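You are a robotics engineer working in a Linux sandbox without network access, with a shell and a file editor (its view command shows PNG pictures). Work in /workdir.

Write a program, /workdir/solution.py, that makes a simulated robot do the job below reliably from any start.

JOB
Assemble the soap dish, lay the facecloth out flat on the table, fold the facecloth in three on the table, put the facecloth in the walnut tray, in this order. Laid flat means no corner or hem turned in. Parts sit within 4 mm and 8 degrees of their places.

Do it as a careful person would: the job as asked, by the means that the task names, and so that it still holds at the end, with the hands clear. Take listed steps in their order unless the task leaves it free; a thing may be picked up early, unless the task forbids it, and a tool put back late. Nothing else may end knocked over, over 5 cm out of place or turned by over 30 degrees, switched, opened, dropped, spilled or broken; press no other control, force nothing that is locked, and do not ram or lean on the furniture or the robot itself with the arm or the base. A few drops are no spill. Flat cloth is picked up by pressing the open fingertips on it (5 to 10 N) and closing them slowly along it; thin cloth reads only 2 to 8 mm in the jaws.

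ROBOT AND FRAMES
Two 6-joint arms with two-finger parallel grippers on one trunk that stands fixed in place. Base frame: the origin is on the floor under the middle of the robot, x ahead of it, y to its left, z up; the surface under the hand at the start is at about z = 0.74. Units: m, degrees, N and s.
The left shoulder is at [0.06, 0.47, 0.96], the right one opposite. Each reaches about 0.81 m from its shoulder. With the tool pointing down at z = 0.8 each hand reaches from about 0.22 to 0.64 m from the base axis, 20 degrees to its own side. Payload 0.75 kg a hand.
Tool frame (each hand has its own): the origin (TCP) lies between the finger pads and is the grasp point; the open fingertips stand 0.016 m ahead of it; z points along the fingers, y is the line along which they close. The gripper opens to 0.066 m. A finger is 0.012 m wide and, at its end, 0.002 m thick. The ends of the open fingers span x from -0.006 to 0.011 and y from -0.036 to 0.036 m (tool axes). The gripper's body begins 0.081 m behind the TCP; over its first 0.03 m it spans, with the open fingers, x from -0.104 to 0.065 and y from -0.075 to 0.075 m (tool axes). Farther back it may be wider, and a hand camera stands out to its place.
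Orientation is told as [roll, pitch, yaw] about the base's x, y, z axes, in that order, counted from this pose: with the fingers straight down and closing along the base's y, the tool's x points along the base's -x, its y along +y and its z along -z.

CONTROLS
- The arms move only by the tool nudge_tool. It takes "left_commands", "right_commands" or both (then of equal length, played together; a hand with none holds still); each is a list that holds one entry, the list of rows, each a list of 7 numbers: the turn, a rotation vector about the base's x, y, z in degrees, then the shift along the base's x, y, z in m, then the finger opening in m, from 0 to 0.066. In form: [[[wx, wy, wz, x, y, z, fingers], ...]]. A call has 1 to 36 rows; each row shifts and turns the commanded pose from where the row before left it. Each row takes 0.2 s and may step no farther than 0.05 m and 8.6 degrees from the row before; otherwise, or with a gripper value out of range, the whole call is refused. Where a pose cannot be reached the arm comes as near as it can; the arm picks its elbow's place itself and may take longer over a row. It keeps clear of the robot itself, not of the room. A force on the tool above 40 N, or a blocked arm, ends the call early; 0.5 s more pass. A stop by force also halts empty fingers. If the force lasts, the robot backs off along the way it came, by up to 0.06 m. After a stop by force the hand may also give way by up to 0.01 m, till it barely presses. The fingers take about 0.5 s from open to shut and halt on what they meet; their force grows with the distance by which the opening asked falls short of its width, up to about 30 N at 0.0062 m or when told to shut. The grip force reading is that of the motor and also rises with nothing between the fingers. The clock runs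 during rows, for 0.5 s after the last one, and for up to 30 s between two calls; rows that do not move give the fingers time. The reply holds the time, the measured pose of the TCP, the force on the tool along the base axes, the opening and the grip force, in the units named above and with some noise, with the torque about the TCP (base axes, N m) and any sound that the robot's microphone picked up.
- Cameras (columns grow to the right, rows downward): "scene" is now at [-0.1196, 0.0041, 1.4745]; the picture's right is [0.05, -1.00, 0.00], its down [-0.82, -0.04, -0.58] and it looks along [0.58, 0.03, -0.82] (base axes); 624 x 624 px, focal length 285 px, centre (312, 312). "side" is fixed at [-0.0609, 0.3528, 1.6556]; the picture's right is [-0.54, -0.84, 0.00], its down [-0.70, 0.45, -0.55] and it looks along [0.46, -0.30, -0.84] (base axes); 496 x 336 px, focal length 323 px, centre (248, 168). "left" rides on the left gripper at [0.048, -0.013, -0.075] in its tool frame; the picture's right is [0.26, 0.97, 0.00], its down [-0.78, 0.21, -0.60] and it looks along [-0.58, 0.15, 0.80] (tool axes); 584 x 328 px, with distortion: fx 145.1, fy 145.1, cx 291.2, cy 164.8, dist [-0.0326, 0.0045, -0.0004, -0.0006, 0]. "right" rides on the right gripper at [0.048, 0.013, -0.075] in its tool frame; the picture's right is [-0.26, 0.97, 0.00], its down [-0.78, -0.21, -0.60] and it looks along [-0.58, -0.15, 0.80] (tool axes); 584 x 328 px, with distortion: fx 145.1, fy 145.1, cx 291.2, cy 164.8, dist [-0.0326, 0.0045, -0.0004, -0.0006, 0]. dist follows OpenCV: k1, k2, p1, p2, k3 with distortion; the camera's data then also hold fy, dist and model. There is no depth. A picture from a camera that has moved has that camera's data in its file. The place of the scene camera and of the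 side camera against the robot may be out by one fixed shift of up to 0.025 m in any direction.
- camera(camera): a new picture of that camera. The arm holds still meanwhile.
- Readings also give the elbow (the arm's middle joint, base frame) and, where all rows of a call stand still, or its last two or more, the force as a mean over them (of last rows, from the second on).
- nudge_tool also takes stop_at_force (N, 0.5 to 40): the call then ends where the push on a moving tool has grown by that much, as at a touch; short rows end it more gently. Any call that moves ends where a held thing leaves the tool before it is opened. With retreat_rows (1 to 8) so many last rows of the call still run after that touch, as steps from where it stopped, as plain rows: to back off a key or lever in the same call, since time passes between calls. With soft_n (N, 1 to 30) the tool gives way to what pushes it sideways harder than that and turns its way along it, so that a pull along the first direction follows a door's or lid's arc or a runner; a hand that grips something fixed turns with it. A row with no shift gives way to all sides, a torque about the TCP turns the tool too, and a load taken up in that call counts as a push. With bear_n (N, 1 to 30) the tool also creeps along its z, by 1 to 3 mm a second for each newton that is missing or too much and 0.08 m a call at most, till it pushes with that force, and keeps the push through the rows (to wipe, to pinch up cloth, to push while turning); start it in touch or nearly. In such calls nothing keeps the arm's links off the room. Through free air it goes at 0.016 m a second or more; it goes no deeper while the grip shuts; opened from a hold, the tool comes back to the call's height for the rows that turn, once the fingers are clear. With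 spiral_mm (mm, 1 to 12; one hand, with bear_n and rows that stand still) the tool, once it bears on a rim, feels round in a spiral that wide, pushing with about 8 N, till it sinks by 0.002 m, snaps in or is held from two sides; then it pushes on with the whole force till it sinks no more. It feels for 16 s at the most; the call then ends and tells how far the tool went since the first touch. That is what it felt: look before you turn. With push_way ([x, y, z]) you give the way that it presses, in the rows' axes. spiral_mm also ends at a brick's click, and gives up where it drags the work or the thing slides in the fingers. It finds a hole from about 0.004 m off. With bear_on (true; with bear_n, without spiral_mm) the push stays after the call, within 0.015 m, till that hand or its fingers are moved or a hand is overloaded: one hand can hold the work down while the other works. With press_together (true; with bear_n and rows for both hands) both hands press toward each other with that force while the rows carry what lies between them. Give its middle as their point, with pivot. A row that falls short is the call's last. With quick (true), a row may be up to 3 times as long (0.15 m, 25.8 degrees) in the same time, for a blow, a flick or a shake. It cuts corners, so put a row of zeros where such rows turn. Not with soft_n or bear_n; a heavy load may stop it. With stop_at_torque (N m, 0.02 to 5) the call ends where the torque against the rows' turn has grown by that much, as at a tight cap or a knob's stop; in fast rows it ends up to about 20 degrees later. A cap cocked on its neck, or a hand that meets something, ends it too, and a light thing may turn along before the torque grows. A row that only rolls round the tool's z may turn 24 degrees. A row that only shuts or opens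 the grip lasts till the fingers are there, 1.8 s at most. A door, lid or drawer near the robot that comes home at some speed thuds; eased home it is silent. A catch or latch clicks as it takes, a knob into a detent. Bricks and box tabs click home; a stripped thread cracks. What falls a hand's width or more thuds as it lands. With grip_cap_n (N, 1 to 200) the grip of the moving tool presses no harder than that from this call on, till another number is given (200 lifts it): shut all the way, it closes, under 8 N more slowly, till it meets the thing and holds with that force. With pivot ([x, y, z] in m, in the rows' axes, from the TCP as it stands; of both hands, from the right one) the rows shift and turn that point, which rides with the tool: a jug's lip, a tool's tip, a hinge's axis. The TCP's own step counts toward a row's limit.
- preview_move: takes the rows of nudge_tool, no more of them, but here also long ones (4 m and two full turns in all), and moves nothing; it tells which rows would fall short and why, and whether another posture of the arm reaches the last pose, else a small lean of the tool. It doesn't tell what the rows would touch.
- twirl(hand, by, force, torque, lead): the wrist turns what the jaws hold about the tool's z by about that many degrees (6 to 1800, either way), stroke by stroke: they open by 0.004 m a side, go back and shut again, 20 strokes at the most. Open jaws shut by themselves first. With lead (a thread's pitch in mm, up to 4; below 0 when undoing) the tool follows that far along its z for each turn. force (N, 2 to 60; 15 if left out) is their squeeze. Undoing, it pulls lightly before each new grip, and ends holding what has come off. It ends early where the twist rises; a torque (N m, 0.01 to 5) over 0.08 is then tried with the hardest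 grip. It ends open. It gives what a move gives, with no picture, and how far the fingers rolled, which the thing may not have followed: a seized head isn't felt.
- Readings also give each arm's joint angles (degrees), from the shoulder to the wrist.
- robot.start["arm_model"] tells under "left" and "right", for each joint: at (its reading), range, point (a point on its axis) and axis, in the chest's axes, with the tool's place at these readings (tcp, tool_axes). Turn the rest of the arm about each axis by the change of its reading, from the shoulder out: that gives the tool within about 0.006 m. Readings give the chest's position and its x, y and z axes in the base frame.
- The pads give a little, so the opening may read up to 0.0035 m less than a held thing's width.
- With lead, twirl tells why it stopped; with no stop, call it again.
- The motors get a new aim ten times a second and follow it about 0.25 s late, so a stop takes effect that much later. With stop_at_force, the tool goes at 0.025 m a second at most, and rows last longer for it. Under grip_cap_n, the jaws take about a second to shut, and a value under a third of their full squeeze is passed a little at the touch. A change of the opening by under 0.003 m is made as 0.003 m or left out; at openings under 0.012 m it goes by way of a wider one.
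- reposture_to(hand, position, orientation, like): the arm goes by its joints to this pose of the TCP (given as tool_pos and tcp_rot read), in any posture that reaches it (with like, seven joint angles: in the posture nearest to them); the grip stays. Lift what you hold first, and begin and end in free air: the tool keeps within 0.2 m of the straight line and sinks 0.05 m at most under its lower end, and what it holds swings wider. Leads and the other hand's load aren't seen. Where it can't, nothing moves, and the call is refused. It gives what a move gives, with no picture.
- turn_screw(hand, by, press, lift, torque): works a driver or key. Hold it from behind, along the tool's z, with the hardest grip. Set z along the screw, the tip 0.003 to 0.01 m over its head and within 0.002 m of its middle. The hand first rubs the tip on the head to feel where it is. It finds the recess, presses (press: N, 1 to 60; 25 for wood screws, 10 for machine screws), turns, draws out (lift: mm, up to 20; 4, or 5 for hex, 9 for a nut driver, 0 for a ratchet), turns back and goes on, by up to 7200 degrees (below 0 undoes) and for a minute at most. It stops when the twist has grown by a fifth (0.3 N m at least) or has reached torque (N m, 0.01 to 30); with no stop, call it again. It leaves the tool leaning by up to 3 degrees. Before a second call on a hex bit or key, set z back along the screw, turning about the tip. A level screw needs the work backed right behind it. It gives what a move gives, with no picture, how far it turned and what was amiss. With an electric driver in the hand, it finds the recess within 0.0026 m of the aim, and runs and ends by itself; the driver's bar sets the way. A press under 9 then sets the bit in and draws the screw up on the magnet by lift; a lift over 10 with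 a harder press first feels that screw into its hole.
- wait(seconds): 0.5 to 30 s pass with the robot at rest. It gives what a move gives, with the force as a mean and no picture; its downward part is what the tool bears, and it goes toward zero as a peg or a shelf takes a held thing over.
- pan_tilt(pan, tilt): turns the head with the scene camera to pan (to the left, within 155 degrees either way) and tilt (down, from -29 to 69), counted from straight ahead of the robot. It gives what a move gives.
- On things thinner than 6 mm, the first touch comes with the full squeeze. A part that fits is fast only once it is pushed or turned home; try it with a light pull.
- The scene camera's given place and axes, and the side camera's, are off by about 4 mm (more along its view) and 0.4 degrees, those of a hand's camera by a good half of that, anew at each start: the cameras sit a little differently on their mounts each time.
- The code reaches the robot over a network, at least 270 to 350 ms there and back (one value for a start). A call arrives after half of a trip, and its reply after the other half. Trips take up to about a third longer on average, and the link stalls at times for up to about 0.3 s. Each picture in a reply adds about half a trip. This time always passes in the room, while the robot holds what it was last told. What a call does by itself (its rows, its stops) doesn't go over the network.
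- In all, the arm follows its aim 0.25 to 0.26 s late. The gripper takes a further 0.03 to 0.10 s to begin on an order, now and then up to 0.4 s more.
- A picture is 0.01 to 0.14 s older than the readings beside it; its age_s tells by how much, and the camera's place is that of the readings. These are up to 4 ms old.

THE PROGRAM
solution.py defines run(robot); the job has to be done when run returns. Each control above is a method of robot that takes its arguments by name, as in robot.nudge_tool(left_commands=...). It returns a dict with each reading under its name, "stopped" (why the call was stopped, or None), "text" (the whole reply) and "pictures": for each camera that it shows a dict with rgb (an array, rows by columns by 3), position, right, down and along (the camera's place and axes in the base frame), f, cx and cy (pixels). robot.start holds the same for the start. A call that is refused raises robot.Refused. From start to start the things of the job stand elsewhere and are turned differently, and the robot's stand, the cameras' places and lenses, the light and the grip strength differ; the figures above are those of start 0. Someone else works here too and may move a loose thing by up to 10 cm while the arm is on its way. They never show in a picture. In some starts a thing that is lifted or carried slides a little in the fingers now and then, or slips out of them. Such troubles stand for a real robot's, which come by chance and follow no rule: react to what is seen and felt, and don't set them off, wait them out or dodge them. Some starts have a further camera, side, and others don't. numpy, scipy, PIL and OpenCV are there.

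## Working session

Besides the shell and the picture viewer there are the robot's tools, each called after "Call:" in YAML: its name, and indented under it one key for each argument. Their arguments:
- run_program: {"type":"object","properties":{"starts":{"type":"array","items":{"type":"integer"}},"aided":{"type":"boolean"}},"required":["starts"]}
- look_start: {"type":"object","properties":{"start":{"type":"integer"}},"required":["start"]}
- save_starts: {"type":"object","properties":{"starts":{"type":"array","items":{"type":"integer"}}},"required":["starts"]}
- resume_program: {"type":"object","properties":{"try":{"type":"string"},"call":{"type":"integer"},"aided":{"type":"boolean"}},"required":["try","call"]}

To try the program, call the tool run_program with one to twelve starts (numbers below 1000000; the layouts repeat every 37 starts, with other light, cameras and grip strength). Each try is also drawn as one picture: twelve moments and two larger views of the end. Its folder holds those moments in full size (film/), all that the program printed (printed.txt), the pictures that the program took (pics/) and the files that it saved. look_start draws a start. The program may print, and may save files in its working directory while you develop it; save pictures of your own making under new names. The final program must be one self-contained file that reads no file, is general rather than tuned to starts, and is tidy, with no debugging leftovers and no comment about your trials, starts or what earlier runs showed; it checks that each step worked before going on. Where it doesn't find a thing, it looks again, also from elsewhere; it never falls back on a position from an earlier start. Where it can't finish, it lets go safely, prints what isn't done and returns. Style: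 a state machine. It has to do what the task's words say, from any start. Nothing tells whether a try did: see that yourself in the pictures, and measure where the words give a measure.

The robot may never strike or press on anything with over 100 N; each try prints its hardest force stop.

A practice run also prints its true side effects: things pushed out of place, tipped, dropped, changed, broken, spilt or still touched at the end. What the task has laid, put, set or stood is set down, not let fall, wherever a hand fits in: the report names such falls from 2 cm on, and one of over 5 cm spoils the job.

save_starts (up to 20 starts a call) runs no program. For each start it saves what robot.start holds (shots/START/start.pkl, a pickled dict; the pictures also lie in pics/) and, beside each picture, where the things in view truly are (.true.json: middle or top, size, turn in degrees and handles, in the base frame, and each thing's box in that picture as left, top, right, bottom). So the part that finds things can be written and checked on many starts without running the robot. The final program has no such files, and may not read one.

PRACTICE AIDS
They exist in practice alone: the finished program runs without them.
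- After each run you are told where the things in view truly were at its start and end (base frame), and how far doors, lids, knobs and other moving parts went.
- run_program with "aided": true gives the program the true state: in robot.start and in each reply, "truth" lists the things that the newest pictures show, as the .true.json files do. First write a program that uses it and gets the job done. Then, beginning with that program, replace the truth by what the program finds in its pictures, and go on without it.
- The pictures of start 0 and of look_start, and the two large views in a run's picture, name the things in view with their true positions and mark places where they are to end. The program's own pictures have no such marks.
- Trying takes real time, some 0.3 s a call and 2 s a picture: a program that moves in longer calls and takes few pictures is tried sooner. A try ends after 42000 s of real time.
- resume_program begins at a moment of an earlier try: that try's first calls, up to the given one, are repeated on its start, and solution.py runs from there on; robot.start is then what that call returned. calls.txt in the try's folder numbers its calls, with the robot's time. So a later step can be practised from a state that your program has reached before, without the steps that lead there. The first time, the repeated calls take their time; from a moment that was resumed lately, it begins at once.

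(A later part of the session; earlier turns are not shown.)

View /workdir/view/s.png

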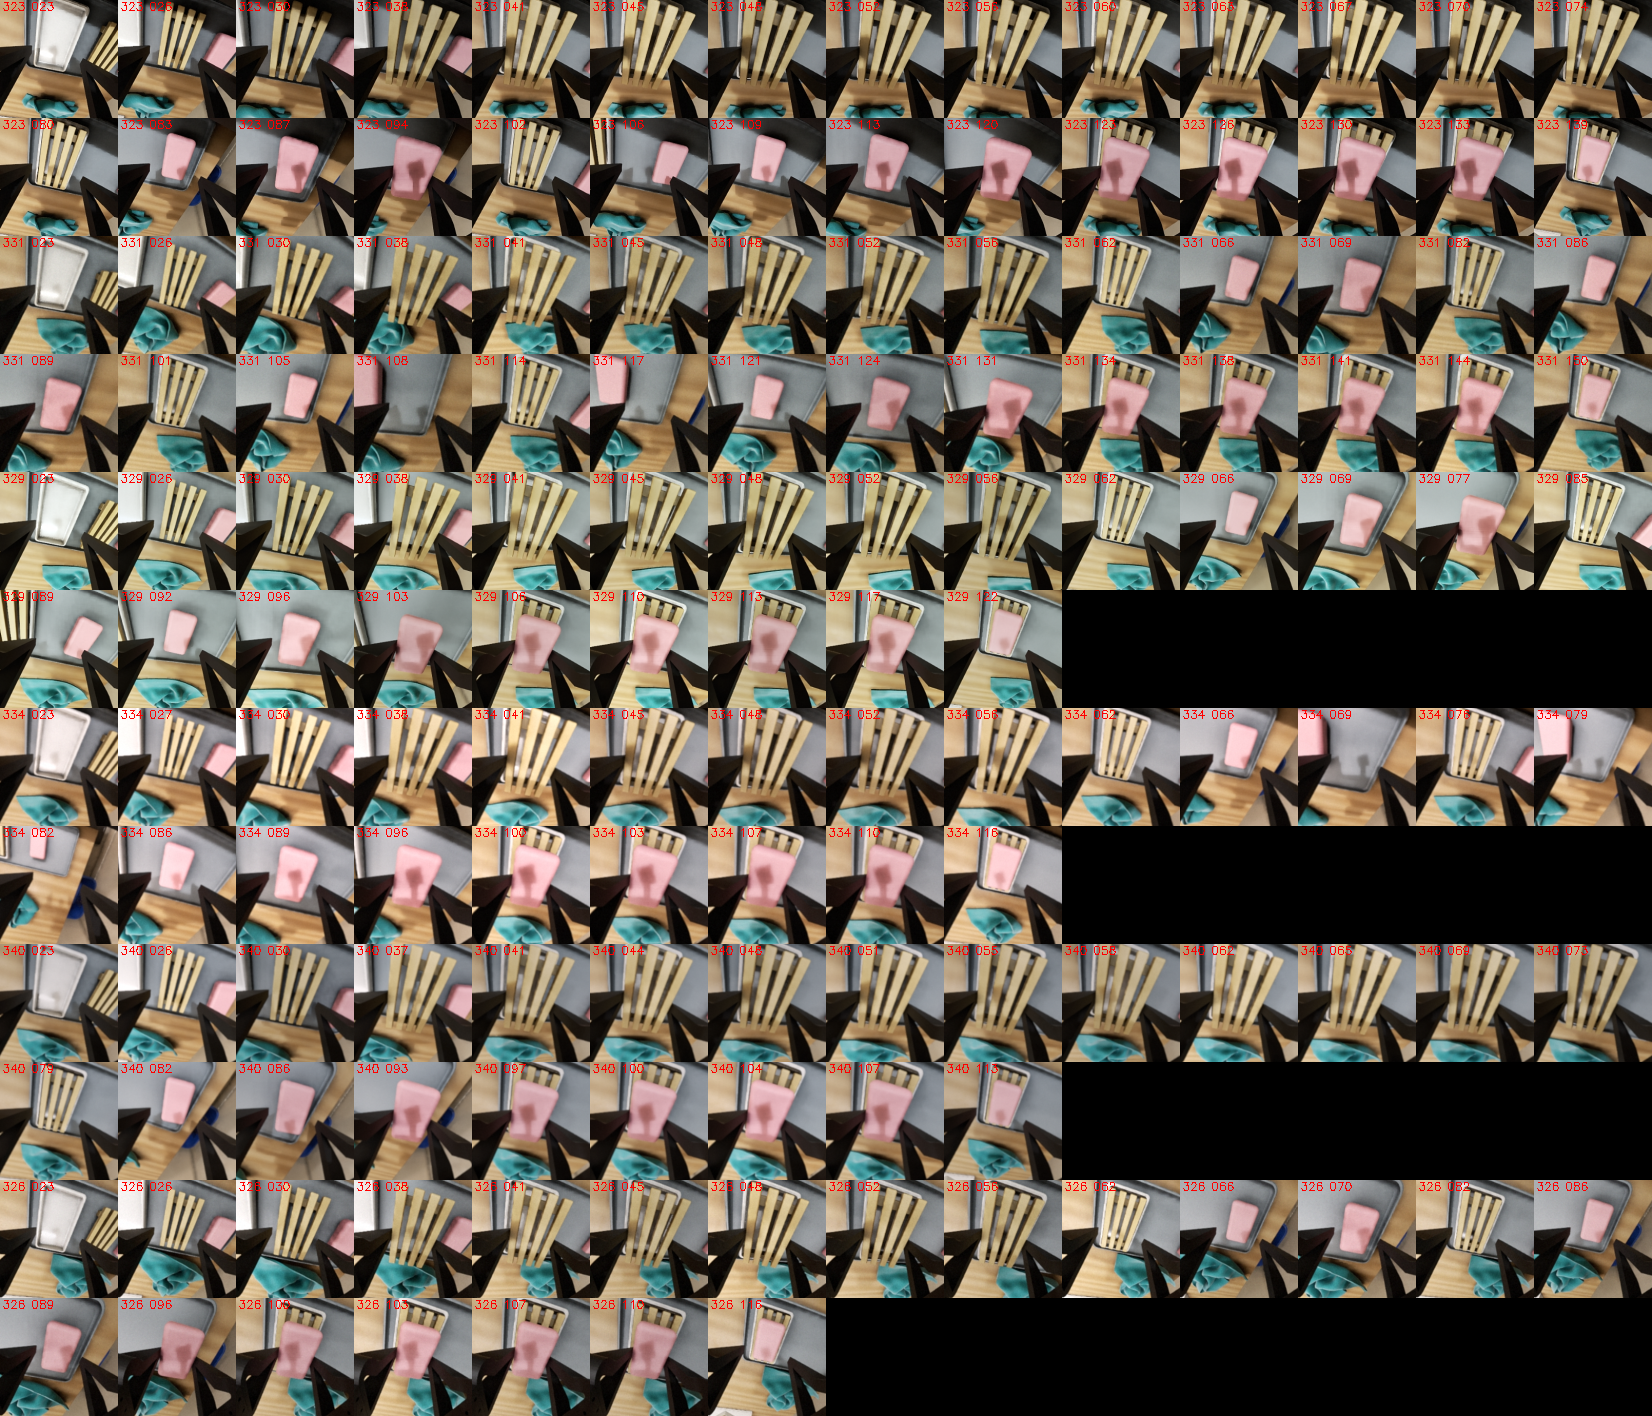

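Call:
run_program:
  starts: [407,409,411,412,413,416,417,418,419,420,421,423]

```text
start 407: the program ran to its end; ended at 399 s after 181 calls; force stops 0; side effects: none; picture: runs/065_start407/film.png
truly, at the start (base frame, m): china soap dish middle [0.283, 0.198, 0.755], turned -1.0 degrees; bamboo soap rack middle [0.284, 0.298, 0.756], turned -1.0 degrees; pink rose soap middle [0.285, 0.386, 0.758], turned -1.0 degrees; facecloth middle [0.536, 0.316, 0.757], its own corners [[0.64, 0.279, 0.753], [0.553, 0.354, 0.742], [0.555, 0.388, 0.756], [0.485, 0.198, 0.743]], 35% lying open; table top [0.588, -0.129, 0.74], turned 90.0 degrees; walnut tray top [0.416, -0.32, 0.746], turned 74.0 degrees; grey soap tray middle [0.284, 0.286, 0.746], turned -91.0 degrees; walnut tray middle [0.416, -0.32, 0.753], turned -106.0 degrees
truly, at the end (base frame, m): china soap dish middle [0.283, 0.195, 0.755], turned 0.0 degrees; bamboo soap rack middle [0.283, 0.195, 0.762], turned 0.0 degrees; pink rose soap middle [0.282, 0.194, 0.785], turned 0.0 degrees; facecloth middle [0.42, -0.309, 0.756], its own corners [[0.529, -0.403, 0.771], [0.269, -0.312, 0.766], [0.302, -0.224, 0.756], [0.562, -0.313, 0.759]], 35% lying open; table top [0.588, -0.129, 0.74], turned 90.0 degrees; walnut tray top [0.416, -0.32, 0.746], turned 74.0 degrees
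The job is done.

start 409: the program ran to its end; ended at 1082 s after 787 calls; force stops 0; side effects: none; picture: runs/065_start409/film.png
truly, at the start (base frame, m): china soap dish middle [0.286, 0.238, 0.755], turned 2.0 degrees; bamboo soap rack middle [0.3, 0.353, 0.756], turned -173.0 degrees; pink rose soap middle [0.28, 0.426, 0.758], turned 2.0 degrees; facecloth middle [0.541, 0.34, 0.758], its own corners [[0.65, 0.362, 0.763], [0.539, 0.389, 0.743], [0.528, 0.413, 0.768], [0.479, 0.19, 0.743]], 36% lying open; table top [0.588, -0.128, 0.74], turned 90.0 degrees; walnut tray top [0.388, -0.327, 0.746], turned 83.0 degrees; grey soap tray middle [0.283, 0.326, 0.746], turned -88.0 degrees; walnut tray middle [0.388, -0.327, 0.753], turned -97.0 degrees
truly, at the end (base frame, m): china soap dish middle [0.3, 0.227, 0.755], turned 2.0 degrees; bamboo soap rack middle [0.275, 0.226, 0.762], turned -178.0 degrees; pink rose soap middle [0.273, 0.227, 0.785], turned 2.0 degrees; facecloth middle [0.541, 0.34, 0.758], its own corners [[0.65, 0.362, 0.763], [0.539, 0.389, 0.743], [0.528, 0.413, 0.768], [0.479, 0.19, 0.743]], 36% lying open; table top [0.588, -0.128, 0.74], turned 90.0 degrees; walnut tray top [0.388, -0.327, 0.746], turned 83.0 degrees
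Stopped: too many attempts to assemble. Not done: assemble the soap dish; lay the facecloth flat; fold it in three; put it in the walnut tray.

start 411: the program ran to its end; ended at 377 s after 161 calls; force stops 0; side effects: none; picture: runs/065_start411/film.png
truly, at the start (base frame, m): china soap dish middle [0.298, 0.232, 0.755], turned -4.0 degrees; bamboo soap rack middle [0.305, 0.331, 0.756], turned -4.0 degrees; pink rose soap middle [0.311, 0.419, 0.758], turned -4.0 degrees; facecloth middle [0.539, 0.309, 0.757], its own corners [[0.655, 0.307, 0.746], [0.544, 0.357, 0.743], [0.537, 0.38, 0.762], [0.458, 0.172, 0.744]], 36% lying open; table top [0.588, -0.129, 0.74], turned 90.0 degrees; walnut tray top [0.412, -0.357, 0.746], turned 89.0 degrees; grey soap tray middle [0.304, 0.319, 0.746], turned -94.0 degrees; walnut tray middle [0.412, -0.357, 0.753], turned -91.0 degrees
truly, at the end (base frame, m): china soap dish middle [0.298, 0.228, 0.755], turned -4.0 degrees; bamboo soap rack middle [0.299, 0.229, 0.762], turned -4.0 degrees; pink rose soap middle [0.297, 0.229, 0.785], turned -4.0 degrees; facecloth middle [0.417, -0.358, 0.757], its own corners [[0.546, -0.328, 0.771], [0.271, -0.328, 0.755], [0.277, -0.41, 0.762], [0.549, -0.408, 0.755]], 34% lying open; table top [0.588, -0.129, 0.74], turned 90.0 degrees; walnut tray top [0.412, -0.357, 0.746], turned 89.0 degrees
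The job is done.

start 412: the program ran to its end; ended at 402 s after 162 calls; force stops 0; side effects: none; picture: runs/065_start412/film.png
truly, at the start (base frame, m): china soap dish middle [0.304, 0.111, 0.755], turned 2.0 degrees; bamboo soap rack middle [0.3, 0.211, 0.756], turned 2.0 degrees; pink rose soap middle [0.297, 0.299, 0.758], turned 2.0 degrees; facecloth middle [0.52, 0.145, 0.757], its own corners [[0.62, 0.116, 0.771], [0.536, 0.179, 0.742], [0.547, 0.207, 0.762], [0.458, 0.026, 0.743]], 34% lying open; table top [0.588, -0.228, 0.74], turned 90.0 degrees; walnut tray top [0.384, -0.415, 0.746], turned 85.0 degrees; grey soap tray middle [0.3, 0.199, 0.746], turned -88.0 degrees
truly, at the end (base frame, m): china soap dish middle [0.304, 0.109, 0.755], turned 3.0 degrees; bamboo soap rack middle [0.303, 0.109, 0.762], turned 3.0 degrees; pink rose soap middle [0.304, 0.108, 0.785], turned 3.0 degrees; facecloth middle [0.386, -0.422, 0.755], its own corners [[0.524, -0.379, 0.755], [0.247, -0.383, 0.757], [0.244, -0.47, 0.765], [0.517, -0.469, 0.773]], 34% lying open; table top [0.588, -0.228, 0.74], turned 90.0 degrees; walnut tray top [0.384, -0.415, 0.746], turned 85.0 degrees; walnut tray middle [0.384, -0.415, 0.753], turned -95.0 degrees
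The job is done.

start 413: the program ran to its end; ended at 348 s after 150 calls; force stops 0; side effects: none; picture: runs/065_start413/film.png
truly, at the start (base frame, m): china soap dish middle [0.294, 0.104, 0.755], turned -7.0 degrees; bamboo soap rack middle [0.307, 0.203, 0.756], turned -7.0 degrees; pink rose soap middle [0.296, 0.29, 0.758], turned 129.0 degrees; facecloth middle [0.548, 0.168, 0.758], its own corners [[0.664, 0.18, 0.746], [0.544, 0.222, 0.743], [0.546, 0.239, 0.763], [0.504, 0.015, 0.743]], 34% lying open; table top [0.588, -0.229, 0.74], turned 90.0 degrees; walnut tray top [0.411, -0.438, 0.746], turned 76.0 degrees; grey soap tray middle [0.305, 0.192, 0.746], turned -97.0 degrees; walnut tray middle [0.411, -0.438, 0.753], turned -104.0 degrees
truly, at the end (base frame, m): china soap dish middle [0.294, 0.102, 0.755], turned -7.0 degrees; bamboo soap rack middle [0.294, 0.101, 0.762], turned -7.0 degrees; pink rose soap middle [0.292, 0.102, 0.785], turned 174.0 degrees; facecloth middle [0.416, -0.417, 0.755], its own corners [[0.529, -0.503, 0.772], [0.273, -0.411, 0.763], [0.3, -0.33, 0.759], [0.557, -0.426, 0.759]], 34% lying open; table top [0.588, -0.229, 0.74], turned 90.0 degrees; walnut tray top [0.411, -0.438, 0.746], turned 76.0 degrees; walnut tray middle [0.411, -0.438, 0.753], turned -104.0 degrees
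The job is done.

start 416: the program ran to its end; ended at 403 s after 181 calls; force stops 0; side effects: none; picture: runs/065_start416/film.png
truly, at the start (base frame, m): china soap dish middle [0.308, 0.199, 0.755], turned 5.0 degrees; bamboo soap rack middle [0.299, 0.299, 0.756], turned 5.0 degrees; pink rose soap middle [0.292, 0.387, 0.758], turned 5.0 degrees; facecloth middle [0.532, 0.285, 0.758], its own corners [[0.642, 0.263, 0.743], [0.541, 0.331, 0.743], [0.549, 0.347, 0.762], [0.437, 0.159, 0.744]], 35% lying open; table top [0.588, -0.129, 0.74], turned 90.0 degrees; walnut tray top [0.382, -0.323, 0.746], turned 95.0 degrees; grey soap tray middle [0.3, 0.287, 0.746], turned -85.0 degrees; walnut tray middle [0.382, -0.323, 0.753], turned -85.0 degrees
truly, at the end (base frame, m): china soap dish middle [0.308, 0.198, 0.755], turned 5.0 degrees; bamboo soap rack middle [0.307, 0.197, 0.762], turned 5.0 degrees; pink rose soap middle [0.31, 0.198, 0.785], turned 5.0 degrees; facecloth middle [0.38, -0.314, 0.756], its own corners [[0.513, -0.361, 0.771], [0.241, -0.361, 0.771], [0.239, -0.277, 0.758], [0.515, -0.276, 0.771]], 33% lying open; table top [0.588, -0.129, 0.74], turned 90.0 degrees; walnut tray top [0.382, -0.323, 0.746], turned 95.0 degrees
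The job is done.

start 417: the program ran to its end; ended at 404 s after 180 calls; force stops 0; side effects: none; picture: runs/065_start417/film.png
truly, at the start (base frame, m): china soap dish middle [0.311, 0.252, 0.755], turned -3.0 degrees; bamboo soap rack middle [0.315, 0.352, 0.756], turned -3.0 degrees; pink rose soap middle [0.319, 0.44, 0.758], turned -3.0 degrees; facecloth middle [0.543, 0.315, 0.757], its own corners [[0.633, 0.241, 0.743], [0.566, 0.35, 0.743], [0.601, 0.373, 0.763], [0.461, 0.221, 0.743]], 34% lying open; table top [0.588, -0.129, 0.74], turned 90.0 degrees; walnut tray top [0.439, -0.351, 0.746], turned 80.0 degrees; grey soap tray middle [0.315, 0.34, 0.746], turned -93.0 degrees
truly, at the end (base frame, m): china soap dish middle [0.311, 0.251, 0.755], turned -2.0 degrees; bamboo soap rack middle [0.312, 0.25, 0.762], turned -2.0 degrees; pink rose soap middle [0.313, 0.249, 0.785], turned -2.0 degrees; facecloth middle [0.441, -0.366, 0.755], its own corners [[0.584, -0.336, 0.756], [0.306, -0.314, 0.756], [0.295, -0.402, 0.766], [0.566, -0.43, 0.772]], 35% lying open; table top [0.588, -0.129, 0.74], turned 90.0 degrees; walnut tray top [0.439, -0.351, 0.746], turned 80.0 degrees
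The job is done.

start 418: the program ran to its end; ended at 358 s after 149 calls; force stops 0; side effects: none; picture: runs/065_start418/film.png
truly, at the start (base frame, m): china soap dish middle [0.293, 0.243, 0.755], turned 2.0 degrees; bamboo soap rack middle [0.333, 0.325, 0.754], turned -2.0 degrees; pink rose soap middle [0.285, 0.431, 0.758], turned 2.0 degrees; facecloth middle [0.588, 0.295, 0.757], its own corners [[0.707, 0.278, 0.743], [0.597, 0.341, 0.743], [0.595, 0.371, 0.762], [0.503, 0.163, 0.743]], 36% lying open; table top [0.588, -0.128, 0.74], turned 90.0 degrees; walnut tray top [0.435, -0.373, 0.746], turned 83.0 degrees; grey soap tray middle [0.289, 0.331, 0.746], turned -88.0 degrees; walnut tray middle [0.435, -0.373, 0.753], turned -97.0 degrees
truly, at the end (base frame, m): china soap dish middle [0.292, 0.241, 0.755], turned 3.0 degrees; bamboo soap rack middle [0.295, 0.241, 0.762], turned 3.0 degrees; pink rose soap middle [0.295, 0.241, 0.785], turned 2.0 degrees; facecloth middle [0.44, -0.366, 0.757], its own corners [[0.565, -0.432, 0.766], [0.299, -0.393, 0.776], [0.306, -0.309, 0.754], [0.578, -0.354, 0.771]], 34% lying open; table top [0.588, -0.128, 0.74], turned 90.0 degrees; walnut tray top [0.435, -0.373, 0.746], turned 83.0 degrees
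The job is done.

start 419: the program ran to its end; ended at 442 s after 190 calls; force stops 0; side effects: none; picture: runs/065_start419/film.png
truly, at the start (base frame, m): china soap dish middle [0.285, 0.244, 0.755], turned -5.0 degrees; bamboo soap rack middle [0.294, 0.344, 0.756], turned -5.0 degrees; pink rose soap middle [0.301, 0.432, 0.758], turned -5.0 degrees; facecloth middle [0.553, 0.287, 0.757], its own corners [[0.647, 0.232, 0.746], [0.579, 0.329, 0.743], [0.599, 0.366, 0.759], [0.474, 0.187, 0.743]], 36% lying open; table top [0.588, -0.129, 0.74], turned 90.0 degrees; walnut tray top [0.427, -0.375, 0.746], turned 99.0 degrees; grey soap tray middle [0.293, 0.332, 0.746], turned -95.0 degrees; walnut tray middle [0.427, -0.375, 0.753], turned -81.0 degrees
truly, at the end (base frame, m): china soap dish middle [0.285, 0.24, 0.755], turned -4.0 degrees; bamboo soap rack middle [0.286, 0.24, 0.762], turned -3.0 degrees; pink rose soap middle [0.285, 0.24, 0.785], turned -4.0 degrees; facecloth middle [0.427, -0.372, 0.757], its own corners [[0.567, -0.411, 0.765], [0.296, -0.444, 0.769], [0.283, -0.355, 0.76], [0.553, -0.318, 0.772]], 35% lying open; table top [0.588, -0.129, 0.74], turned 90.0 degrees; walnut tray top [0.427, -0.375, 0.746], turned 99.0 degrees
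The job is done.

start 420: the program ran to its end; ended at 929 s after 435 calls; force stops 0; side effects: none; picture: runs/065_start420/film.png
truly, at the start (base frame, m): china soap dish middle [0.295, 0.114, 0.755], turned 5.0 degrees; bamboo soap rack middle [0.287, 0.214, 0.756], turned 5.0 degrees; pink rose soap middle [0.279, 0.302, 0.758], turned 5.0 degrees; facecloth middle [0.582, 0.212, 0.757], its own corners [[0.692, 0.181, 0.747], [0.6, 0.258, 0.743], [0.561, 0.345, 0.768], [0.486, 0.093, 0.744]], 36% lying open; table top [0.588, -0.229, 0.74], turned 90.0 degrees; walnut tray top [0.424, -0.421, 0.746], turned 89.0 degrees; grey soap tray middle [0.287, 0.202, 0.746], turned -85.0 degrees
truly, at the end (base frame, m): china soap dish middle [0.295, 0.112, 0.755], turned 5.0 degrees; bamboo soap rack middle [0.293, 0.112, 0.762], turned 5.0 degrees; pink rose soap middle [0.294, 0.11, 0.785], turned 5.0 degrees; facecloth middle [0.465, -0.097, 0.751], its own corners [[0.587, -0.013, 0.743], [0.508, -0.032, 0.759], [0.271, -0.149, 0.764], [0.515, -0.057, 0.776]], 45% lying open; table top [0.588, -0.229, 0.74], turned 90.0 degrees; walnut tray top [0.424, -0.421, 0.746], turned 89.0 degrees; walnut tray middle [0.424, -0.421, 0.753], turned -91.0 degrees
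Stopped: too many attempts to flatten. Not done: lay the facecloth flat; fold it in three; put it in the walnut tray.

start 421: the program ran to its end; ended at 676 s after 277 calls; force stops 0; side effects: none; picture: runs/065_start421/film.png
truly, at the start (base frame, m): china soap dish middle [0.291, 0.114, 0.755], turned -5.0 degrees; bamboo soap rack middle [0.3, 0.214, 0.756], turned -5.0 degrees; pink rose soap middle [0.326, 0.307, 0.758], turned 7.0 degrees; facecloth middle [0.533, 0.204, 0.757], its own corners [[0.655, 0.192, 0.743], [0.536, 0.243, 0.743], [0.547, 0.284, 0.759], [0.506, 0.071, 0.743]], 34% lying open; table top [0.588, -0.229, 0.74], turned 90.0 degrees; walnut tray top [0.42, -0.433, 0.746], turned 96.0 degrees; grey soap tray middle [0.299, 0.202, 0.746], turned -95.0 degrees
truly, at the end (base frame, m): china soap dish middle [0.291, 0.111, 0.755], turned -5.0 degrees; bamboo soap rack middle [0.292, 0.112, 0.762], turned -5.0 degrees; pink rose soap middle [0.292, 0.111, 0.785], turned -4.0 degrees; facecloth middle [0.409, -0.43, 0.757], its own corners [[0.539, -0.373, 0.769], [0.269, -0.405, 0.76], [0.277, -0.501, 0.761], [0.547, -0.47, 0.771]], 34% lying open; table top [0.588, -0.229, 0.74], turned 90.0 degrees; walnut tray top [0.42, -0.433, 0.746], turned 96.0 degrees; walnut tray middle [0.42, -0.433, 0.753], turned -84.0 degrees
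The job is done.

start 423: the program ran to its end; ended at 338 s after 149 calls; force stops 0; side effects: none; picture: runs/065_start423/film.png
truly, at the start (base frame, m): china soap dish middle [0.303, 0.21, 0.755], turned -2.0 degrees; bamboo soap rack middle [0.305, 0.31, 0.756], turned -2.0 degrees; pink rose soap middle [0.308, 0.398, 0.758], turned -2.0 degrees; facecloth middle [0.531, 0.329, 0.757], its own corners [[0.639, 0.297, 0.743], [0.552, 0.369, 0.743], [0.558, 0.416, 0.757], [0.437, 0.221, 0.743]], 34% lying open; table top [0.588, -0.129, 0.74], turned 90.0 degrees; walnut tray top [0.415, -0.364, 0.746], turned 97.0 degrees; grey soap tray middle [0.305, 0.298, 0.746], turned -92.0 degrees; walnut tray middle [0.415, -0.364, 0.753], turned -83.0 degrees
truly, at the end (base frame, m): china soap dish middle [0.303, 0.207, 0.755], turned -1.0 degrees; bamboo soap rack middle [0.303, 0.208, 0.762], turned -1.0 degrees; pink rose soap middle [0.302, 0.207, 0.785], turned -1.0 degrees; facecloth middle [0.418, -0.344, 0.757], its own corners [[0.549, -0.398, 0.767], [0.276, -0.381, 0.765], [0.275, -0.309, 0.765], [0.551, -0.315, 0.77]], 32% lying open; table top [0.588, -0.129, 0.74], turned 90.0 degrees; walnut tray top [0.415, -0.364, 0.746], turned 97.0 degrees
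The job is done.
```

```bash
cd /workdir; python3 - <<'EOF'
import sys,glob,cv2,numpy as np
d='runs/065_start409'
fs=sorted(glob.glob(d+'/pics/*.png'),key=lambda f:int(f.split('/')[-1].split('_')[0]))
print(' '.join(f.split('/')[-1][:-4].replace('_left','') for f in fs))
fs=[f for f in fs if 'left' in f and int(f.split('/')[-1].split('_')[0])>20][:60]
ims=[];N=10
for f in fs:
    im=cv2.resize(cv2.imread(f)[20:250,177:407],(170,170),interpolation=cv2.INTER_AREA)
    cv2.putText(im,f.split('/')[-1][:3],(2,12),0,0.45,(0,0,255),1); ims.append(im)
while len(ims)%N: ims.append(0*ims[0])
cv2.imwrite('/workdir/view/s.png',np.vstack([np.hstack(ims[i:i+N]) for i in range(0,len(ims),N)]))
EOF
```

```text
000_scene 000 000_right 000_side 003_scene 006 007_right 009 010_right 013 016_right 019_scene 023 026 030 038 041 045 048 052 056 059 063 067 070 074 077 081 084 088 092 097 101 104 110 114 116 119 122_scene 125 129 136 139 142 146 149 152 158 161 164 167 170 174 177 184 187 190 193 197 200 205 209 212 218 222 225 228 231 235 240 243 246 253 256 259 262 266 269 272 275 278 282 285 288 291 294 298 301 306 309 313 319 322 325 328 332 335 340 343 346 353 356 359 362 365 369 374 377 380 386 390 393 396 399 402 405 409 412 415 418 421 424 427 430 434 439 442 445 451 455 458 461 464 467 470 473 476 480 483 486 489 492 495 498 504 507 510 520 523 526 533 536 539 542 545 548 551 554 557 561 564 567 570 573 576 579 584 588 591 597 600 603 606 609 612 617 621 624 627 633 636 639 642 645 648 654 657 660 666 669 672 675 678 681 684 687 691 694 697 700 703 706 709 712 717 720 723 730 733 736 739 742 745 748 751 754 757 760 764 767 770 773 776 781 784 787 793 796 799 802 806 809 814 817 820 826 829 832 835 838
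```

View /workdir/view/s.png

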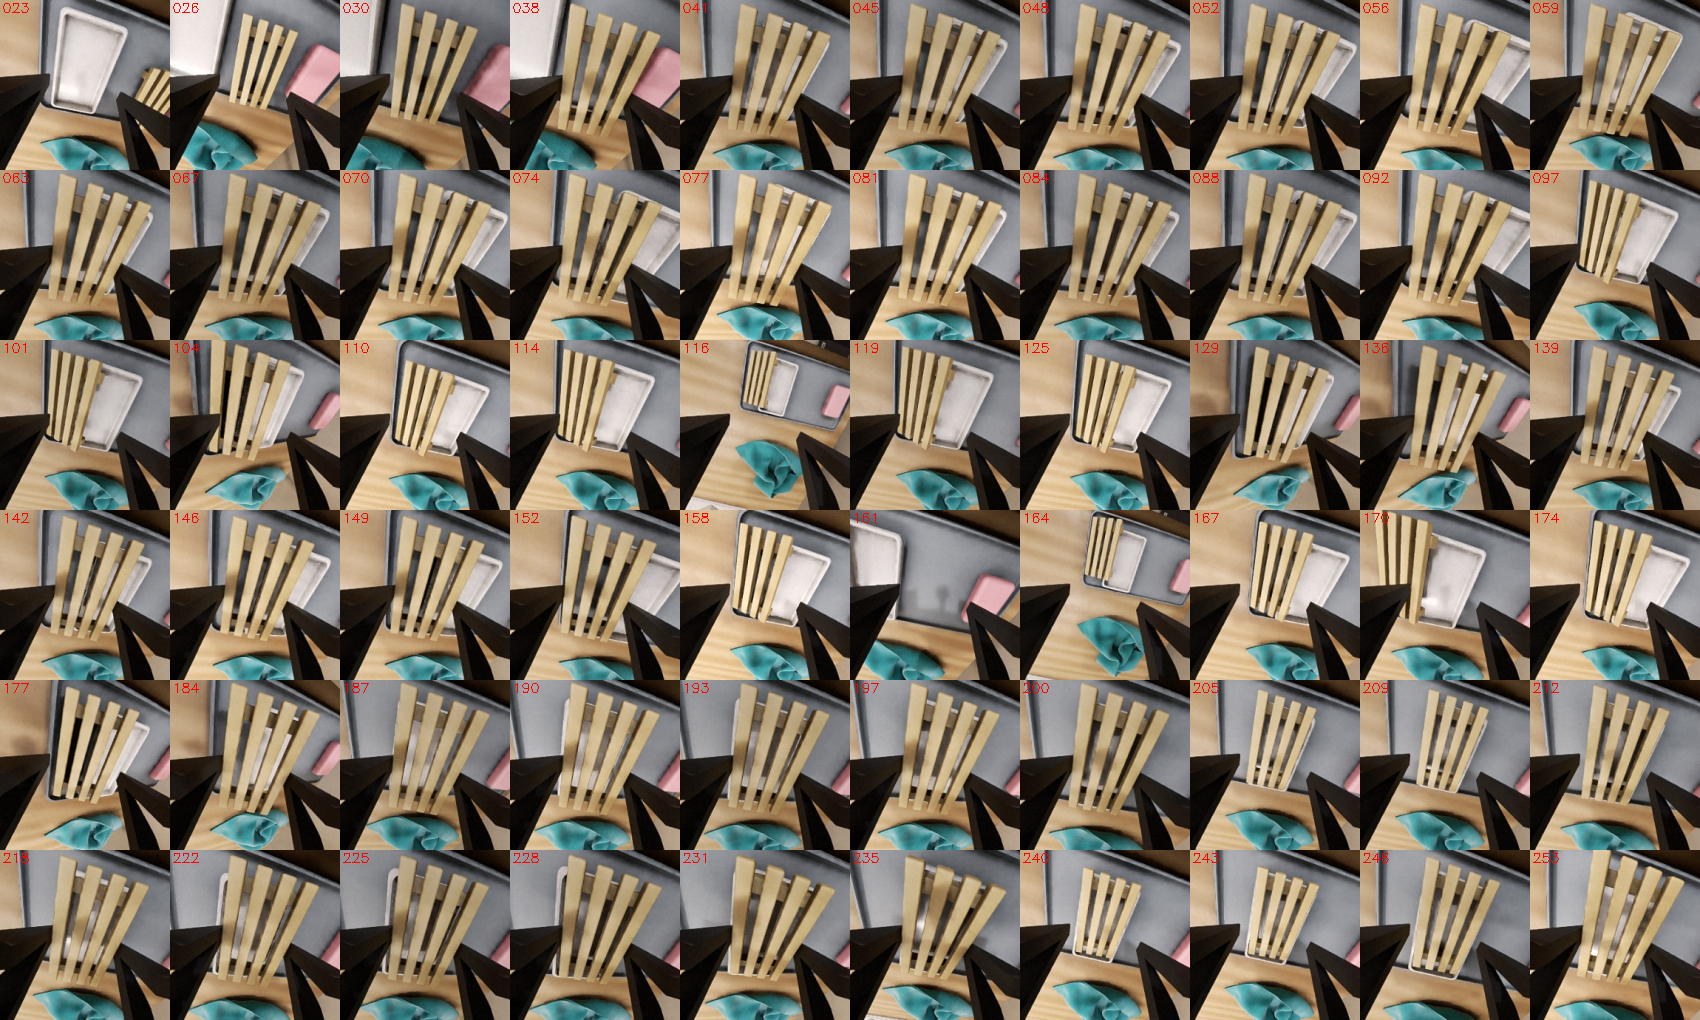

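```bash
cd /workdir && ls dev runs | tail -80 && wc -l dev/[a-i]_*.py && cat dev/h_dish.py
```

```text
046_start124
046_start125
046_start126
046_start127
046_start98
047_start123
048_start127
049_start125
050_start124
051_start121
052_start127
053_start125
054_start120
055_start118
056_start110
057_start109
058_start127
059_start118
060_start236
060_start237
060_start238
060_start239
060_start240
060_start241
060_start242
060_start243
060_start244
060_start245
060_start246
060_start247
061_start248
061_start249
061_start250
061_start251
061_start252
061_start253
061_start254
061_start255
061_start256
061_start257
061_start258
061_start259
062_start260
062_start261
062_start262
062_start263
062_start264
062_start265
062_start266
062_start267
062_start268
062_start269
062_start270
062_start271
063_start245
063_start270
064_start311
064_start313
064_start319
064_start323
064_start326
064_start329
064_start331
064_start332
064_start334
064_start336
064_start340
064_start341
065_start407
065_start409
065_start411
065_start412
065_start413
065_start416
065_start417
065_start418
065_start419
065_start420
065_start421
065_start423
  232 dev/a_motion.py
  394 dev/b_vision.py
  125 dev/c_eyes.py
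  138 dev/d_cloth.py
   87 dev/e_base.py
  174 dev/f_handle.py
  222 dev/g_spread.py
  233 dev/h_dish.py
  152 dev/i_job.py
 1757 total
from g_spread import *  # JOIN

# ---------------------------------------------------------------- the soap dish

FITTER = "left"
SEAT = {"dish": 0.0, "rack": 0.0055, "soap": 0.026}                 # each part's foot above the dish's foot
GRIP_DEPTHS = {"rack": (0.009, 0.007, 0.005), "soap": (0.015, 0.012, 0.009)}
LYING_FLAT = (0.006, 0.006, 5.0, 0.001, 0.4, 0.4)
LYING_ANYHOW = (0.006, 0.006, 5.0, 0.005, 6.0, 6.0)
ROUND_THE_RACK = (0.0003, 0.0006, 0.6)
AS_GRIPPED = (0.004, 0.002, 2.0, 0.002, 0.1, 0.1)
SLID = [(0, 0, 0), (0, 0, 0, -0.005), (0, 0, 0, 0, 0, 10), (0, 0, 0, 0, 0, -10), (0.008, 0, 0), (-0.008, 0, 0)]
NEARBY = [(0, 0, 0), (0.005, 0, 0), (-0.005, 0, 0), (0, 0.005, 0), (0, -0.005, 0)]
TIPPED = [(0, 0, 0), (0, 0.003, 0, 0.006, 13, 0), (0, -0.003, 0, 0.006, -13, 0),
          (0, 0, 0, 0.006, 0, 7), (0, 0, 0, 0.006, 0, -7)]


def match(view, guess, spread, spans=(8, 6, 4, 2)):
    """Fits a part to a hand's picture: (how well its visible outline is met, Thing)."""
    share, thing, _ = refine(view, guess, spread, spans)
    return min(share / max(view.in_sight(thing), 0.25), 1.0), thing


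class DishWork(Handler):
    """Finds the parts of the soap dish from close above and sets one on the other."""

    def covering(self, name):
        """The later parts that lie on this one."""
        later = PARTS[PARTS.index(name) + 1:]
        return [self.things[n] for n in later if self.things[name].distance(self.things[n].foot) < 0.01]

    def level_under(self, part):
        """The height at which a part would lie flat where it is."""
        dish = self.things["dish"]
        if part.name != "dish" and dish.distance(part.foot) < -0.015:
            return dish.foot[2] + SEAT[part.name]
        return TRAY_FLOOR if self.things["grey tray"].distance(part.foot) < 0 else TABLE

    def rack_is_in(self):
        """Whether the rack lies level at the height that it has only between the walls of the dish."""
        dish, rack = self.things["dish"], self.things["rack"]
        too_high = rack.foot[2] - dish.foot[2] - SEAT["rack"]
        return dish.distance(rack.foot) < -0.015 and rack.tilt < 2.5 and abs(too_high) < 0.0045

    def dish_round_rack(self, view):
        """The dish, slid along the rack that sits in it to where both ends of its rim show as white bands."""
        rack, size = self.things["rack"].level(self.things["dish"].foot[2]), SHAPES["dish"].size
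        shifts = np.linspace(-0.009, 0.009, 37)
        bands = 0.0
        for end in (size[0] / 2 - 0.002) * np.array([1, -1]):
            rim = np.stack(np.broadcast_arrays(end + shifts[:, None], np.linspace(-0.02, 0.02, 21), size[2]), -1)
            blue = np.log(12 + view.sample(view.rgb, view.pixels(rack.foot + rim @ rack.axes.T))[..., 2].mean(1))
            bands = bands + np.maximum(blue[6:-6] - np.maximum(blue[:-12], blue[12:]), 0)
        self.dev_bands = bands  # DEV
        return Thing("dish", rack.foot + shifts[6 + np.argmax(bands)] * rack.axes[:, 0], rack.axes)

    def recognise(self, view, name):
        """The part as a hand's picture shows it, or None."""
        known = self.things[name]
        bare = view.without(*self.covering(name))
        if name == "dish" and self.rack_is_in():
            quality, part = match(bare, self.dish_round_rack(view), ROUND_THE_RACK, (2, 2))
            print("      dish round rack %s yaw %.1f quality %.2f" % ((part.foot * 1000).round(1), part.yaw, quality))  # DEV
            if quality > 0.3:
                return part.level(known.foot[2])
        quality, part = match(bare, known.level(self.level_under(known)), LYING_FLAT)
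        if quality < 0.9:
            guesses = [known, search(view, name, known.foot[2], known.foot, 0.12)[1]]
            guesses += [Thing(name, upper.foot, upper.axes) for upper in self.covering(name)[:1]]
            guesses = [guess.level(self.level_under(guess)) for guess in guesses]
            fits = [match(bare, guess.moved(by), LYING_FLAT) for guess in guesses for by in NEARBY]
            loose = [match(bare, guess.moved(by), LYING_ANYHOW) for guess in guesses for by in TIPPED]
            quality, part = max(fits + [(q - 0.12, t) for q, t in loose], key=lambda f: f[0])
        print("      %s %s yaw %.1f tilt %.1f quality %.2f" % (name, (part.foot * 1000).round(1), part.yaw, part.tilt, quality))  # DEV
        return part if quality > 0.55 else None

    def examine(self, name):
        """Looks from close above at a part and at what lies on it; whether all of that was recognised."""
        for _ in range(3):
            known, pile = self.things[name], [self.things[name]] + self.covering(name)
            height = max(max(part.top[2] for part in pile) + 0.035, TABLE + 0.065)
            self.travel({FITTER: tips_at(FITTER, at(known.foot, height), known.yaw)}, jaw=OPEN, settle=True)
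            view = self.eyes.look(FITTER)
            for part in pile[::-1]:
                found = self.recognise(view, part.name)
                if found is None:
                    return False
                self.things[part.name] = found
            if np.linalg.norm(found.foot - known.foot) < 0.015 and abs(wrap(found.yaw - known.yaw, 180)) < 12:
                return True
        return False

    def locate(self, name):
        """Examines a part, and looks for it from farther off if it isn't where it was; whether it was found."""
        pile = [self.things[name]] + self.covering(name)
        for camera, pose in ((FITTER, viewpoint(FITTER, pile[0].foot, 0.28, 0, 12)), ("scene", ASIDE[FITTER])):
            if self.examine(name):
                return True
            self.travel({FITTER: pose})
            view = self.eyes.look(camera)
            self.track(view, "grey tray")
            for count in range(len(pile), 0, -1):
                top = pile[count - 1]
                found = find(view, top.name, top.foot, 0.2, self.level_under(top), 0.72 if count == len(pile) else 1.0)
                print("      looked for", top.name, camera, found and found.foot)  # DEV
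                if found:
                    for part in pile[:count]:
                        self.things[part.name] = Thing(part.name, at(found.foot, part.foot[2]), found.axes)
        return self.examine(name)

    def seat(self, name):
        """Where a part belongs."""
        dish, rack = self.things["dish"], self.things["rack"]
        middle = dish.foot if name == "rack" else between(dish.foot, rack.foot, 0.5)
        return Thing(name, at(middle, dish.foot[2] + SEAT[name]), rot_z(dish.yaw))

    def seated(self, name, within):
        """Whether a part sits in its place, so near to the middle of each part under it."""
        part, seat = self.things[name], self.seat(name)
        if name == "rack":
            return self.rack_is_in() and np.linalg.norm((part.foot - seat.foot)[:2]) < within
        off = max(np.linalg.norm((part.foot - self.things[under].foot)[:2]) for under in ("rack", "dish"))
        return off < within and part.tilt < 3 and abs(wrap(part.yaw - seat.yaw, 180)) < 5

    def grip_pose(self, name):
        """The fingers across a part, as deep and as near its middle as its neighbours leave room for."""
        part = self.things[name]
        tool = part.axes @ pointing(wrap(heading(part.axes[:, 0]) - part.yaw))
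        if not reachable(FITTER, part.top, tool):
            tool = reaching(FITTER, part.top, part.yaw)
        poses = [(part.top + part.axes @ [along, 0, -depth] - tool @ PAD, tool)
                 for along in (0, 0.008, -0.008, 0.016, -0.016) for depth in GRIP_DEPTHS[name]]
        return next((pose for pose in poses if self.fits(*pose, OPEN, {name, "grey tray"}, 0.001)), poses[2])

    def take(self, name):
        """Grips a part that has just been examined; whether it is in the fingers."""
        position, tool = self.grip_pose(name)
        self.arms.go({FITTER: (position - 0.016 * tool[:, 2], tool)}, step=0.012, settle=True)
        found = self.recognise(self.eyes.look(FITTER).without(*self.covering(name)), name)
        if found is None or np.linalg.norm(found.foot - self.things[name].foot) > 0.005:
            return False
        self.things[name] = found
        self.arms.go({FITTER: self.grip_pose(name)}, step=0.008, ease=2, settle=True)
        print("      off", ((self.arms.position(FITTER) - self.grip_pose(name)[0]) * 1000).round(1))  # DEV
        self.arms.jaws([FITTER], 0.0, 2)
        self.in_hand = found.within(*self.arms.pose(FITTER))
        return self.grips(name)

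    def grips(self, name):
        return abs(self.arms.width(FITTER) + 0.002 - SHAPES[name].size[1]) < 0.005

    def bring(self, goal, step=0.01, ease=3):
        """Moves the part in the hand to a pose and sees how it is held; the picture, or None if the part is lost."""
        held = self.in_hand
        tool = goal.axes @ rot_z(wrap(heading(held.axes[:, 0]) + 180 - held.yaw)) @ held.axes.T
        if not reachable(FITTER, goal.foot - tool @ held.foot, tool):
            tool = reaching(FITTER, goal.foot - tool @ held.foot, yaw_of(tool))
        position = goal.foot - tool @ held.foot
        self.arms.go({FITTER: (position, tool)}, step=step, twist=3.0, ease=ease, settle=True, free=ease == 1)
        pose = self.arms.pose(FITTER)
        part = self.things[held.name] = held.out_of(*pose)
        if not self.grips(held.name):
            print("      lost:", self.arms.reply["stopped"], self.arms.width(FITTER))  # DEV
            self.things[held.name] = part.level(self.level_under(part))
            return None
        view = self.eyes.look(FITTER)
        slid = [match(view, part.moved(by), LYING_ANYHOW) for by in SLID]
        quality, part = max([match(view, part, AS_GRIPPED)] + [(q - 0.08, t) for q, t in slid], key=lambda f: f[0])
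        print("      off", ((part.foot - goal.foot) * 1000).round(1), "held", (part.within(*pose).foot * 1000).round(1), "tilt %.1f q %.2f" % (part.tilt, quality))  # DEV
        if quality > 0.55:
            self.things[held.name], self.in_hand = part, part.within(*pose)
        return view

    def way_in(self, name):
        """The poses by which a part comes down into its seat.

        The rack goes in with one side low, slides till that side meets the wall of the dish, and is then levelled."""
        seat = self.seat(name)
        rim = self.things["dish"].top[2] - seat.foot[2]
        tips = self.tips(FITTER)[2] - self.things[name].foot[2]
        stages = {"rack": [(0.004, rim + 0.016, 10), (0.004, rim + 0.009, 10), (0.004, rim, 10),
                           (-0.002, rim - 0.001, 10), (-0.002, max(rim + 0.002 - tips, 0.0), 0)],
                  "soap": [(0, up, 0) for up in (0.015, 0.009, 0.004, 0.0)]}[name]
        return [Thing(name, [0, aside, up], turn([roll, 0, 0])).out_of(seat.foot, seat.axes)
                for aside, up, roll in stages]

    def dish_stays(self, view, name):
        """Whether the dish is still under the part in the hand, as far as a picture can tell."""
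        view = view.without(*{self.things[name], *self.covering("dish")})
        dish = self.things["dish"]
        share, found, _ = refine(view, dish, LYING_FLAT)
        print("      dish again", ((found.foot - dish.foot) * 1000).round(1), "%.2f of %.2f" % (share, view.in_sight(dish)))  # DEV
        return view.in_sight(dish) < 0.1 or share > 0.3 * view.in_sight(dish)

    def lower(self, name):
        """Brings the part in the hand down into its seat, anew if it ends beside it; False if the dish has gone."""
        for attempt in range(3):
            for stage, goal in enumerate(self.way_in(name)):
                view = self.bring(goal) if stage else self.bring(goal, 0.015, 1)
                if view is None:
                    return True
                if stage == 1 and not self.dish_stays(view, name):
                    return False
            off = (self.things[name].foot - goal.foot) @ goal.axes
            if np.linalg.norm(off[:2] * [1, name == "soap"]) < 0.0017 + 0.0004 * attempt:
                break
        return True

    def move_over(self, goal, height):
        """Lifts the part in the hand to a height and lowers it from there to a pose."""
        lifted = [Thing(part.name, at(part.foot, height), part.axes) for part in (self.things[goal.name], goal)]
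        return all(self.bring(stop, 0.012, 1) for stop in lifted + [goal.moved([0, 0, 0, 0.002])])

    def release(self):
        self.arms.jaws([FITTER], OPEN, 3)
        position, tool = self.arms.pose(FITTER)
        self.arms.go({FITTER: (position + 0.035 * UP, tool)}, step=0.012)

    def put(self, name):
        """Takes a part that has just been examined and sets it in its seat, or back if the dish has been moved."""
        if self.take(name):
            origin, height = self.things[name], self.way_in(name)[0].foot[2]
            if self.bring(Thing(name, at(origin.foot, height), origin.axes), 0.012, 1) and not self.lower(name):
                self.move_over(origin, height)
        self.release()

    def take_off_soap(self):
        """Lays the soap, just examined, on the end of the grey tray that is farther from the dish."""
        if self.take("soap"):
            soap, tray = self.things["soap"], self.things["grey tray"]
            spot = max((tray.foot + y * tray.axes[:, 1] for y in (0.1, -0.1)), key=self.things["dish"].distance)
            self.move_over(Thing("soap", at(spot, TRAY_FLOOR), rot_z(soap.yaw)), soap.foot[2] + 0.02)
        self.release()
```

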